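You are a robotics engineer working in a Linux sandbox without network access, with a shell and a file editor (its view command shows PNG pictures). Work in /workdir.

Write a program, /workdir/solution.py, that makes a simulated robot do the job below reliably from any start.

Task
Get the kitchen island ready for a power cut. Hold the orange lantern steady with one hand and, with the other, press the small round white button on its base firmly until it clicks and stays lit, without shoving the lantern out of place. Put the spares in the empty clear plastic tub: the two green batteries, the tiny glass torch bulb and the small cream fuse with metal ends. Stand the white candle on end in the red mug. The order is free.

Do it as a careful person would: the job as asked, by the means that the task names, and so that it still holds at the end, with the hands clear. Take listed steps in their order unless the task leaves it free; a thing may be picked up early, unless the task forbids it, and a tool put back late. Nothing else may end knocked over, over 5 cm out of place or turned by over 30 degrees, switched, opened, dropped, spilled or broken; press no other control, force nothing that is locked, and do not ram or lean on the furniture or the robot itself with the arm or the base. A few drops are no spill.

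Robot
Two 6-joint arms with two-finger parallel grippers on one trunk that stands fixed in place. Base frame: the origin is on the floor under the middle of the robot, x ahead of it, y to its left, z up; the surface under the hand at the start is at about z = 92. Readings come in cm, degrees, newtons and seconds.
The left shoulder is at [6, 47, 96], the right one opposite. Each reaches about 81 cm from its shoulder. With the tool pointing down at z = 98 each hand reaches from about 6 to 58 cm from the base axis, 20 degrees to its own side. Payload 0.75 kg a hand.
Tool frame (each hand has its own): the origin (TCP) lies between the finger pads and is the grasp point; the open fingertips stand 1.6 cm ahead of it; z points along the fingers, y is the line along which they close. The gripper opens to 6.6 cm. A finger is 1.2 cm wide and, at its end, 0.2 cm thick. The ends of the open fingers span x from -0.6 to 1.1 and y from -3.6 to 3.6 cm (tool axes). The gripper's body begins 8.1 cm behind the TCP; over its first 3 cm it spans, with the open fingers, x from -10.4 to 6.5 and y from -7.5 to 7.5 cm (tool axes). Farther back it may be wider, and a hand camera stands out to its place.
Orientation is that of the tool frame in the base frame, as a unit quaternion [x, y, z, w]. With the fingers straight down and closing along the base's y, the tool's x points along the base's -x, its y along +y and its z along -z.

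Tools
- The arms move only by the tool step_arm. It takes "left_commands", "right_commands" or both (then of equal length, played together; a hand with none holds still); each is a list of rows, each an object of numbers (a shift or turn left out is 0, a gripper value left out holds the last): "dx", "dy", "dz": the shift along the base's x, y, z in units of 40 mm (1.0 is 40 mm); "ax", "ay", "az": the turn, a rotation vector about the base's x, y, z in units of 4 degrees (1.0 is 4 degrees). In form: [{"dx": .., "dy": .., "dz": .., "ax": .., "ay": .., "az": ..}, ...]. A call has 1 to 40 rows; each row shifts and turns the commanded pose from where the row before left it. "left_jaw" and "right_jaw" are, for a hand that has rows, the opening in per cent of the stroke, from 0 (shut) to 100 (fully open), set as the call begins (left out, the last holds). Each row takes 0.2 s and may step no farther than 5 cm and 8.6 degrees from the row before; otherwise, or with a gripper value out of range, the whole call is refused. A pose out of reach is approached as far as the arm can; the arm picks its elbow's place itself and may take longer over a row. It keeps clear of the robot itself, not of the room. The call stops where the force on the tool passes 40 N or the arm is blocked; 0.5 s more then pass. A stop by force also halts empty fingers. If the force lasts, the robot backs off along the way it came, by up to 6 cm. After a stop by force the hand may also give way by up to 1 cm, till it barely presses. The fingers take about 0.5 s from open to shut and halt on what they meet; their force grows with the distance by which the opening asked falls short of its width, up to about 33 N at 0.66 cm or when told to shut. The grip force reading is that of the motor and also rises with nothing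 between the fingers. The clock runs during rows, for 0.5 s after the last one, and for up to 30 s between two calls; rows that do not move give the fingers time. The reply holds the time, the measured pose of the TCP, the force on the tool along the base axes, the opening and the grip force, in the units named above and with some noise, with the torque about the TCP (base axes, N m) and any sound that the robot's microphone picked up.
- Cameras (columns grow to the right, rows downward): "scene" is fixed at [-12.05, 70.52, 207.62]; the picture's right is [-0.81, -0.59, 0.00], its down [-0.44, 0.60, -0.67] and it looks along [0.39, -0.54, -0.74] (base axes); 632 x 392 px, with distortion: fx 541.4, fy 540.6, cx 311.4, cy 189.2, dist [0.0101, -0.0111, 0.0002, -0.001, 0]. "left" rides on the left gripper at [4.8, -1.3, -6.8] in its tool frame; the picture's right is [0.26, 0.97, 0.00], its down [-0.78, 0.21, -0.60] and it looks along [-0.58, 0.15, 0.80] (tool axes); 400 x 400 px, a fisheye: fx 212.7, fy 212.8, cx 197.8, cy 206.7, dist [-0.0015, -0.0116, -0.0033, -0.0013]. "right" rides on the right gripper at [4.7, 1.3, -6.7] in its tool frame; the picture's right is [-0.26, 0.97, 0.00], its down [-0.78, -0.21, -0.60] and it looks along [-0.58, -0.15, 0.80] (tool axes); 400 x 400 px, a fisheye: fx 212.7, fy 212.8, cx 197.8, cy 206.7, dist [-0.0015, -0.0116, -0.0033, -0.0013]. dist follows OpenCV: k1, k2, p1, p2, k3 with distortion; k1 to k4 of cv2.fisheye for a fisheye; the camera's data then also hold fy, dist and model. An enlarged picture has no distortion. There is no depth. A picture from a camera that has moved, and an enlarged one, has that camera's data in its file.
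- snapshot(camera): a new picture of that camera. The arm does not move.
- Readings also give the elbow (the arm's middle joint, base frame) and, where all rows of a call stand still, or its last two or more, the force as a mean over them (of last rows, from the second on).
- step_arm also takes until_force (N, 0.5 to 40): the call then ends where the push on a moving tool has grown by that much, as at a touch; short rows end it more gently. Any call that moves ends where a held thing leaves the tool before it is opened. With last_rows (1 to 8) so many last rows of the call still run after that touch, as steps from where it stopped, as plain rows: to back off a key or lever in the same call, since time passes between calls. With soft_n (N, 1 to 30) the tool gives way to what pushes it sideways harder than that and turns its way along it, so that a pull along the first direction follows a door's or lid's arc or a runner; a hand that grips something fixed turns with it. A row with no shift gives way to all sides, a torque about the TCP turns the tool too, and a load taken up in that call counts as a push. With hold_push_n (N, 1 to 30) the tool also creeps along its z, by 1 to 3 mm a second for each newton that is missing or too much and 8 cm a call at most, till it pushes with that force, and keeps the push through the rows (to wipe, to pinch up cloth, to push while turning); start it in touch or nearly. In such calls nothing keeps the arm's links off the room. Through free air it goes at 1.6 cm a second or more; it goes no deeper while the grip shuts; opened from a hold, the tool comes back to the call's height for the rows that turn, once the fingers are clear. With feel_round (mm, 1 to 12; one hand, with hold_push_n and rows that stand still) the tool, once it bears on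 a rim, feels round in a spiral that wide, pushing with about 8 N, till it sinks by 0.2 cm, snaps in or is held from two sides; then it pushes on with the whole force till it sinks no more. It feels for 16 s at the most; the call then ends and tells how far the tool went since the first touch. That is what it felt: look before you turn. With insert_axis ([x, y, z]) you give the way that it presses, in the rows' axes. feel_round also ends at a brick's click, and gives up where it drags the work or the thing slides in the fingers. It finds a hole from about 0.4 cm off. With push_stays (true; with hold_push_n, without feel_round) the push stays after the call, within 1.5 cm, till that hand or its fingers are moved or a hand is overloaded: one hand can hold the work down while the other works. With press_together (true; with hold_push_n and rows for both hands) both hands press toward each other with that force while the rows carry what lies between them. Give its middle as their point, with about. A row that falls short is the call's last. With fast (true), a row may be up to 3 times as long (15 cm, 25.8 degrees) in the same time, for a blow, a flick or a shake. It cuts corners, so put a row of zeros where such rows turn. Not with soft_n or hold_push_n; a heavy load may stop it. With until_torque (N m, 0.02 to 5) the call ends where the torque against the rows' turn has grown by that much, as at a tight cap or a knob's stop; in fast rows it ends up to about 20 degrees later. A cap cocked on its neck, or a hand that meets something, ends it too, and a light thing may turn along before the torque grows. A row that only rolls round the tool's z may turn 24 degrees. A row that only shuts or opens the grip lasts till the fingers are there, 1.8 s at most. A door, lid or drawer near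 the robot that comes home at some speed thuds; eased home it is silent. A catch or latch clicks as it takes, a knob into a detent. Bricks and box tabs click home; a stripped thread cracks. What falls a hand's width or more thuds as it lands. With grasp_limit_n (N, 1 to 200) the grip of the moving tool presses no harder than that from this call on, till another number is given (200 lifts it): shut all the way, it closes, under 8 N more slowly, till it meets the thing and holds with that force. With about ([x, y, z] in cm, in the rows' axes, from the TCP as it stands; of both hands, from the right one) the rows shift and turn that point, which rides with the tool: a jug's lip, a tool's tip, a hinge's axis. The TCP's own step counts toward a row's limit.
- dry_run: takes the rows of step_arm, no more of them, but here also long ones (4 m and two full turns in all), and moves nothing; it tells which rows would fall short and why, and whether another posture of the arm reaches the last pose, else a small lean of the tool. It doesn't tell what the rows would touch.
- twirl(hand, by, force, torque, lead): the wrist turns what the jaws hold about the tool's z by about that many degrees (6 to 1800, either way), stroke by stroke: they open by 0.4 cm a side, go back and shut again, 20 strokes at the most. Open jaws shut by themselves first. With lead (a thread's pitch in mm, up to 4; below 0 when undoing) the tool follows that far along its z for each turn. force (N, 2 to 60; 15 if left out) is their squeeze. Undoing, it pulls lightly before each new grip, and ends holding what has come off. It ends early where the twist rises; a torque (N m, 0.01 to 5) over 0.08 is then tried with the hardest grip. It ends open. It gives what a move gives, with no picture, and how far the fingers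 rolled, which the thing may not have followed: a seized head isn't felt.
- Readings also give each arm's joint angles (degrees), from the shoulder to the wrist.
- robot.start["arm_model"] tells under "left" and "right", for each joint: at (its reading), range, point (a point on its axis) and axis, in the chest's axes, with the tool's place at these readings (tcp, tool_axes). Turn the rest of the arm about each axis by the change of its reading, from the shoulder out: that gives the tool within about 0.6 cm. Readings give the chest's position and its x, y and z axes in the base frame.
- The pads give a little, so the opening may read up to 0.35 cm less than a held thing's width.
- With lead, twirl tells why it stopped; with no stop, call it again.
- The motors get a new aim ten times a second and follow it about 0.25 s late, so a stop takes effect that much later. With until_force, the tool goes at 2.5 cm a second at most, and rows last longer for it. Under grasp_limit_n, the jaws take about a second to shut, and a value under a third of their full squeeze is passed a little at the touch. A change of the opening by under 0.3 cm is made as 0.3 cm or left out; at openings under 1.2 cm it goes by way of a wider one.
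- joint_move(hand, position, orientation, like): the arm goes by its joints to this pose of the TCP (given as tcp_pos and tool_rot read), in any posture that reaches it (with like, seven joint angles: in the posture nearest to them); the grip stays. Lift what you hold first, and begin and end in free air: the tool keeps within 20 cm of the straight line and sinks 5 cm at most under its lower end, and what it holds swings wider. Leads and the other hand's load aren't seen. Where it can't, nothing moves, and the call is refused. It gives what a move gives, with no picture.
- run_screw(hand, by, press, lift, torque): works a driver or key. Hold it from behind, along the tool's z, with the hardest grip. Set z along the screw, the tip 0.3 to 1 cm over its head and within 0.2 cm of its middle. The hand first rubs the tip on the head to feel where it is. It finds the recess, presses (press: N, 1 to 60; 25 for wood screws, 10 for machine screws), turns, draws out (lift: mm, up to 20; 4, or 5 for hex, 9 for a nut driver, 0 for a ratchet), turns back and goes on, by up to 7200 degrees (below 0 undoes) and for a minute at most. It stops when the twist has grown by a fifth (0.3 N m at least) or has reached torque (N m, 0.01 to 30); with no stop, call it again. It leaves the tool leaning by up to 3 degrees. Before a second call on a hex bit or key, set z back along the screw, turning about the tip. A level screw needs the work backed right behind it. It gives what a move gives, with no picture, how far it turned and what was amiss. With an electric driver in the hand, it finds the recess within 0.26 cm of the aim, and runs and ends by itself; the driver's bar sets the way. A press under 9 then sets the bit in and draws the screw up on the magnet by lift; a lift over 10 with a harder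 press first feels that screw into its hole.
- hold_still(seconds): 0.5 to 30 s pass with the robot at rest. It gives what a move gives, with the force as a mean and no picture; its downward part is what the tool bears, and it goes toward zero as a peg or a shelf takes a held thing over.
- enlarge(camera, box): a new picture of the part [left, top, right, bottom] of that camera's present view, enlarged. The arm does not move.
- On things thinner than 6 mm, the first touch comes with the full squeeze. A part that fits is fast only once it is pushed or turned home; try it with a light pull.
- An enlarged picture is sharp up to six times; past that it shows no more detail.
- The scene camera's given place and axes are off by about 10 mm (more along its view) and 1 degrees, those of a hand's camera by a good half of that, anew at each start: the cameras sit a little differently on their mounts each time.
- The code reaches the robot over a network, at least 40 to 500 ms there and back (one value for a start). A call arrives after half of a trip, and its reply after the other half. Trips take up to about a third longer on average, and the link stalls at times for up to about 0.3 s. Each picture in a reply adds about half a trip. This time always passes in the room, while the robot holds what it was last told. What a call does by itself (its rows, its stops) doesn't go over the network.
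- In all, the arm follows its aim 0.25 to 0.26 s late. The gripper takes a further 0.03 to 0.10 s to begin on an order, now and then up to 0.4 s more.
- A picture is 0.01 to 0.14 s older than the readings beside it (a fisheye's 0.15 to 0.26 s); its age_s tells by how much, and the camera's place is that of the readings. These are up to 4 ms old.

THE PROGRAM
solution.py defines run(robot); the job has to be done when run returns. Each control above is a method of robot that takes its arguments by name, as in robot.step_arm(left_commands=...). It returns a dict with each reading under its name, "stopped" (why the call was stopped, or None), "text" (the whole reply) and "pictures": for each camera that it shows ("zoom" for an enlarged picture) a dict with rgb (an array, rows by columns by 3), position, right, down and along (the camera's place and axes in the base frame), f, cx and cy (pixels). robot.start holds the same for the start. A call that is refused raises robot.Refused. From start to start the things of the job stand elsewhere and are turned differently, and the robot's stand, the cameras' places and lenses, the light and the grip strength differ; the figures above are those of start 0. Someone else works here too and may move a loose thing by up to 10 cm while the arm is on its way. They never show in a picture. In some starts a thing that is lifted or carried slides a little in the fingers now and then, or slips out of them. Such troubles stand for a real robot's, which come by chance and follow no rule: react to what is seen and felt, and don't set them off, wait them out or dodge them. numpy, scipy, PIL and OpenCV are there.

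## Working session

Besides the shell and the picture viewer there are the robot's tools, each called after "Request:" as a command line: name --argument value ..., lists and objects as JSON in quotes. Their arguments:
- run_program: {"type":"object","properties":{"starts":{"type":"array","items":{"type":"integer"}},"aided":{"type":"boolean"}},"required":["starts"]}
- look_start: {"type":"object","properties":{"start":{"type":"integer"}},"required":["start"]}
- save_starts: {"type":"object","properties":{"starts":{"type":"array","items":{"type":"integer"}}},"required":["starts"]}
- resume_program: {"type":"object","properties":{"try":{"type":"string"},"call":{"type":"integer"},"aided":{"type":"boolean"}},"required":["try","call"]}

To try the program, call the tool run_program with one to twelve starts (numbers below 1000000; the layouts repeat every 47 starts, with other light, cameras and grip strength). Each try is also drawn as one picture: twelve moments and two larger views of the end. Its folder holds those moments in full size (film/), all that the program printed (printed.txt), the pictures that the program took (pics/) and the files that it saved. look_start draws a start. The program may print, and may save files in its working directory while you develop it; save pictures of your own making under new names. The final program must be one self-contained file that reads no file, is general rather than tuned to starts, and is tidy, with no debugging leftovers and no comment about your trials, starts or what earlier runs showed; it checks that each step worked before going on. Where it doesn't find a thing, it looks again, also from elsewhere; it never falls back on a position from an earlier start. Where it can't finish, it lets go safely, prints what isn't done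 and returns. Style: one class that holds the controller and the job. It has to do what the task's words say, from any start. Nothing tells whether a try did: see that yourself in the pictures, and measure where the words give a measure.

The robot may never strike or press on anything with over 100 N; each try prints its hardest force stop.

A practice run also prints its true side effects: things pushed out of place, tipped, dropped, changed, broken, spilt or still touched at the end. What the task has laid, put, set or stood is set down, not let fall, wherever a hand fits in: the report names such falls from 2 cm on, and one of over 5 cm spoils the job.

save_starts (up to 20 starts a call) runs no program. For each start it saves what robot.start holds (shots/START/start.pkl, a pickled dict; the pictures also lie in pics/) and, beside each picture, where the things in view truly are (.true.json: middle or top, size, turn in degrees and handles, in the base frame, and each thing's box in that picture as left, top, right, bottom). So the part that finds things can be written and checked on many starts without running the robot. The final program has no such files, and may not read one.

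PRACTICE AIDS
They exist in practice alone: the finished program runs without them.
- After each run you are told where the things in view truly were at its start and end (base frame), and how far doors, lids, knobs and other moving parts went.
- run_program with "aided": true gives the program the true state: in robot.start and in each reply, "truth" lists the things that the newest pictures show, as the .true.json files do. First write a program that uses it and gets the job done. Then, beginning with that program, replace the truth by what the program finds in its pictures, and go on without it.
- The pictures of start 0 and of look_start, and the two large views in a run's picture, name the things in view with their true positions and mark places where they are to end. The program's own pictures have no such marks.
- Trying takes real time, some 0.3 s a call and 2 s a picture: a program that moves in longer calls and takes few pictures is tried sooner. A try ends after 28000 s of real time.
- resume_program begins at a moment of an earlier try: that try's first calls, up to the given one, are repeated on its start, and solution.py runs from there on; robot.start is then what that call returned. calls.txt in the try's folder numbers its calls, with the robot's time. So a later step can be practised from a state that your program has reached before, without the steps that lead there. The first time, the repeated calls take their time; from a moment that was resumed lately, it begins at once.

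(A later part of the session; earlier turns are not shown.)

View /tmp/a.png

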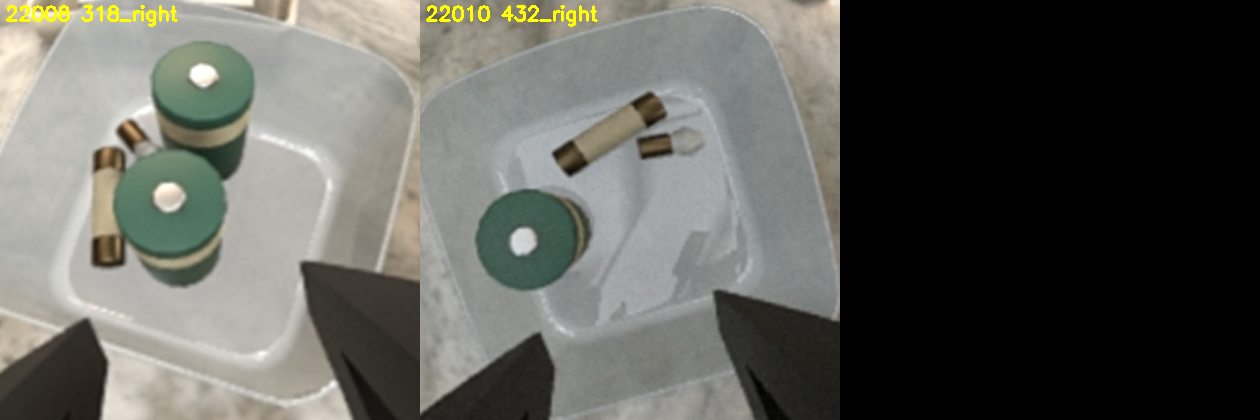

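View /workdir/runs/062_start22010/film.png

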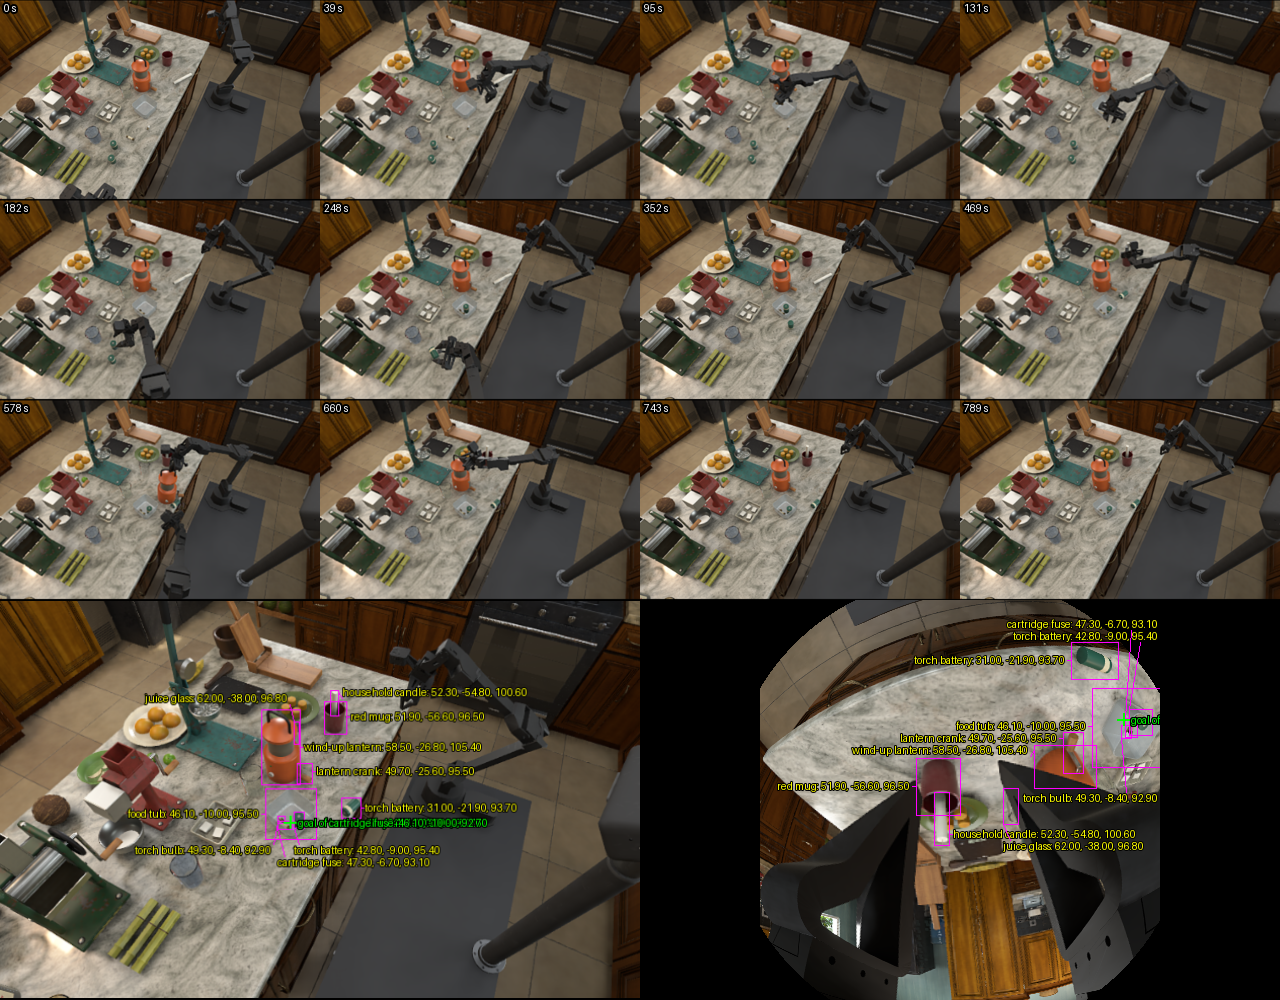

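```bash
cd /workdir; md5sum solution.py dev/final_v3.py dev/job.py; wc -l solution.py; python3 -m py_compile solution.py && echo compiles; grep -n "open(\|pickle\|imwrite\|np.load\|np.save\|truth\|import " solution.py; grep -n "^class \|^def " solution.py; ls runs | tail -15
```

```text
ffdb635a2ff37072f667956c5b1432aa  solution.py
ffdb635a2ff37072f667956c5b1432aa  dev/final_v3.py
ffdb635a2ff37072f667956c5b1432aa  dev/job.py
2244 solution.py
compiles
10:from types import SimpleNamespace
12:import cv2
13:import numpy as np
14:from scipy.optimize import least_squares
15:from scipy.spatial.transform import Rotation
41:class Setback(Exception):
47:def unit(v):
52:def length(v):
56:def turn(vector):
61:def turn_between(start, end):
66:def about(axis, angle):
78:def heading(angle):
82:def bearing(v):
86:def wrap(angle):
90:def frame(z, y):
97:def at_height(point, height):
101:def among(options, index):
106:def cheapest(plans):
111:def ring(centre, axis, radius, count=24):
120:def make_arm(name, start):
140:def chain(arm, q):
151:def forward(arm, q):
156:def inverse(arm, tcp, tool, branch):
171:def comfort(arm, q):
179:def effort(start, end):
184:def joint_torques(arm, q, force):
193:def trail(arm, q, way):
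202:def hand_spheres(arm, opening):
216:def arm_spheres(arm, q, opening, load=None):
229:def box_distance(a, b):
234:def cylinder(start, end, radius):
244:def rod(start, end, radius):
255:def worktop(p):
259:def eased(solid, point, radius=3.0):
264:def widened(solid, margin):
268:def clearance(centres, radii, solids):
277:def arm_solids(arm, q):
288:def own_gap(arm, q, centres, radii):
297:def make_view(picture):
309:def posed(view, position, axes):
314:def moved(view, change):
319:def project(view, points):
339:def sample(image, pixels):
347:def blur(image, sigma):
351:def masked_blur(image, mask, sigma):
355:def grow(mask, radius):
361:def paint(canvas, pixels, value):
367:def finger_outline(side, opening):
377:def plane_grid(low, shape, height=0.0, cell=CELL):
382:def footprint(view, slope=2.2):
398:def worktop_colour(view):
412:def tones(view):
421:def grain(view):
435:def match_grain(chart, view, search, half):
460:def register(chart, view, doubt):
485:def finger_corners(opening):
490:def camera_offset(views, opening):
517:def front_edge(view):
526:def spaced(low, high, size):
532:def mosaic(tiles, whole):
583:def make_thing(kind, centre, yaw=0.0, score=0.0):
588:def container_for(thing):
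592:def worktop_before(arm):
597:def on(thing, points):
602:def tub_walls(tub):
610:def thing_solids(thing):
616:def thing_spheres(kind):
628:def room_for(kind, origins, facings, solids):
634:def back_of_worktop(edge):
642:def grasps(kind, random, count, lifting=True):
674:def swivelled(grasp, changes):
680:def presses(lantern, random, count):
690:def touch_points(tools, way):
698:def ramp(value, low, high):
745:def colour_map(view, colour):
752:def silhouette(start, end, radius, eyes, straight=0.0, fine=1):
782:def contrast(view, part, origins, facings, slack, straight=0.0):
796:def likeness(kind, views, origins, facings, slack):
807:def agreement(thing, views):
814:def size_of(kind):
821:def climb(score, spread, slack, finest, random):
832:def settle(thing, views, spread, random, free_height=False, both_ends=True):
850:def likeliest(kind, views, low, high, free, random):
879:def facing_evidence(lantern, views):
891:def turn_shows(lantern, views):
898:def band_evidence(battery, views):
909:def hiding(view, things):
921:def wick_contrast(view, tip, outward):
932:def candle_shift(view, later, grasp, random):
969:class PowerCutJob:
2243:def run(robot):
061_start20067
061_start20068
061_start20096
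062_start21996
062_start21998
062_start22001
062_start22003
062_start22005
062_start22008
062_start22009
062_start22010
062_start22013
062_start22015
062_start22017
062_start22019
```

```bash
cd /workdir; cat runs/062_start22010/printed.txt | head -80; grep -n "def inspect" -A45 solution.py; grep -n "def check_delivery" -A60 solution.py
```

```text
Setback: the battery has slipped out of the left hand.
Setback: the lying battery has slipped out of the left hand.
Setback: the battery has to be gripped anew.
Setback: something is in the right hand's way.
Setback: something is in the right hand's way.
Setback: the battery no longer shows in the tub.
Setback: the battery no longer shows in the tub.
Setback: the battery no longer shows in the tub.
Not done: keep the things in the tub.
1916:    def inspect(self, kind):
1917-        """Looks into a container once more. It is a setback unless it still stands and holds its biggest thing."""
1918-        if self.contents(kind):
1919-            biggest = max(self.contents(kind), key=lambda thing: size_of(thing.kind)[0])
1920-            if not self.find_inside(biggest, self.obtain(kind)):
1921-                raise Setback(f"the {biggest.kind} no longer shows in the {kind}")
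1922-
1923-    def unload(self):
1924-        """Sets down on the worktop whatever the hands still hold."""
1925-        for arm in self.arms:
1926-            if arm.held and not self.put(arm, worktop_before(arm)):
1927-                raise Setback(f"there is no room for the {arm.held.thing.kind}")
1928-
1929-    # -- the lantern
1930-
1931-    def plan_press(self, lantern, count=30000, berth=1.0):
1932-        """The cheapest way to hold the lantern, at some pose, with one hand and press its button with the other.
1933-
1934-        The other things get a wide berth, as a low hand sees too little of the chart to correct its pose.
1935-        """
1936-        back, *things = self.standing([self.known("lantern")])
1937-        others = [back, MAST] + [widened(solid, berth) for solid in things]
1938-        body, plans = thing_solids(lantern), []
1939-        for presser in self.arms:
1940-            holder = self.other(presser)
1941-            tcp, tool, cost = presses(lantern, self.random, count)
1942-            way, reach = self.reach_costs(presser, tcp, tool, 5 * heading(lantern.yaw - 90), strength=6)
1943-            solids = others + [eased(part, on(lantern, BUTTON)) for part in body]
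1944-            cost = self.with_gaps(presser, way, cost + reach, solids, 0, most=count // 6)
1945-            best = cost.argmin()
1946-            if np.isfinite(cost[best]):
1947-                presser_solids = [solid for q in way[[0, -1], best] for solid in arm_solids(presser, q)]
1948-                holds = self.rate_grasps(holder, lantern, others + body + presser_solids,
1949-                                         strength=3, count=count // 3 + 3000, lifting=False)
1950-                if len(holds.cost):
1951-                    hold = among(holds, holds.cost.argmin())
1952-                    plans.append(SimpleNamespace(presser=presser, tool=tool[best], posture=way[-1, best],
1953-                                                 grasp=hold, cost=cost[best] + hold.cost))
1954-        return cheapest(plans)
1955-
1956-    def plan_shift(self, lantern, goal):
1957-        """The cheapest clear way for the lantern to a pose: the poses along it, where it may rest, and its lift.
1958-
1959-        It needs no lift for a turn, which can take it a little way too.
1960-        """
1961-        solids = self.standing([lantern]) + [lambda p: p[..., 0] - self.edge + 8]
1903:    def check_delivery(self, container):
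1904-        """Looks for the thing that last left a hand, if it was meant for a container. Unless inside, it is lost."""
1905-        thing = self.let_go
1906-        if thing is None or container_for(thing) != container.kind:
1907-            return
1908-        inside = length(thing.centre - container.centre) < 12 and self.find_inside(thing, container)
1909-        self.let_go = None
1910-        if inside:
1911-            thing.home, self.things = True, self.besides([thing]) + [thing]
1912-        elif thing.home:
1913-            self.forget(thing)
1914-            raise Setback(f"the {thing.kind} does not show in the {container.kind}")
1915-
1916-    def inspect(self, kind):
1917-        """Looks into a container once more. It is a setback unless it still stands and holds its biggest thing."""
1918-        if self.contents(kind):
1919-            biggest = max(self.contents(kind), key=lambda thing: size_of(thing.kind)[0])
1920-            if not self.find_inside(biggest, self.obtain(kind)):
1921-                raise Setback(f"the {biggest.kind} no longer shows in the {kind}")
1922-
1923-    def unload(self):
1924-        """Sets down on the worktop whatever the hands still hold."""
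1925-        for arm in self.arms:
1926-            if arm.held and not self.put(arm, worktop_before(arm)):
1927-                raise Setback(f"there is no room for the {arm.held.thing.kind}")
1928-
1929-    # -- the lantern
1930-
1931-    def plan_press(self, lantern, count=30000, berth=1.0):
1932-        """The cheapest way to hold the lantern, at some pose, with one hand and press its button with the other.
1933-
1934-        The other things get a wide berth, as a low hand sees too little of the chart to correct its pose.
1935-        """
1936-        back, *things = self.standing([self.known("lantern")])
1937-        others = [back, MAST] + [widened(solid, berth) for solid in things]
1938-        body, plans = thing_solids(lantern), []
1939-        for presser in self.arms:
1940-            holder = self.other(presser)
1941-            tcp, tool, cost = presses(lantern, self.random, count)
1942-            way, reach = self.reach_costs(presser, tcp, tool, 5 * heading(lantern.yaw - 90), strength=6)
1943-            solids = others + [eased(part, on(lantern, BUTTON)) for part in body]
1944-            cost = self.with_gaps(presser, way, cost + reach, solids, 0, most=count // 6)
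1945-            best = cost.argmin()
1946-            if np.isfinite(cost[best]):
1947-                presser_solids = [solid for q in way[[0, -1], best] for solid in arm_solids(presser, q)]
1948-                holds = self.rate_grasps(holder, lantern, others + body + presser_solids,
1949-                                         strength=3, count=count // 3 + 3000, lifting=False)
1950-                if len(holds.cost):
1951-                    hold = among(holds, holds.cost.argmin())
1952-                    plans.append(SimpleNamespace(presser=presser, tool=tool[best], posture=way[-1, best],
1953-                                                 grasp=hold, cost=cost[best] + hold.cost))
1954-        return cheapest(plans)
1955-
1956-    def plan_shift(self, lantern, goal):
1957-        """The cheapest clear way for the lantern to a pose: the poses along it, where it may rest, and its lift.
1958-
1959-        It needs no lift for a turn, which can take it a little way too.
1960-        """
1961-        solids = self.standing([lantern]) + [lambda p: p[..., 0] - self.edge + 8]
1962-        shift, swing, plans = goal.centre - lantern.centre, wrap(goal.yaw - lantern.yaw), []
1963-        for swing in (swing, swing - 360 * np.sign(swing))[:1 + (abs(swing) > 100)]:
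```

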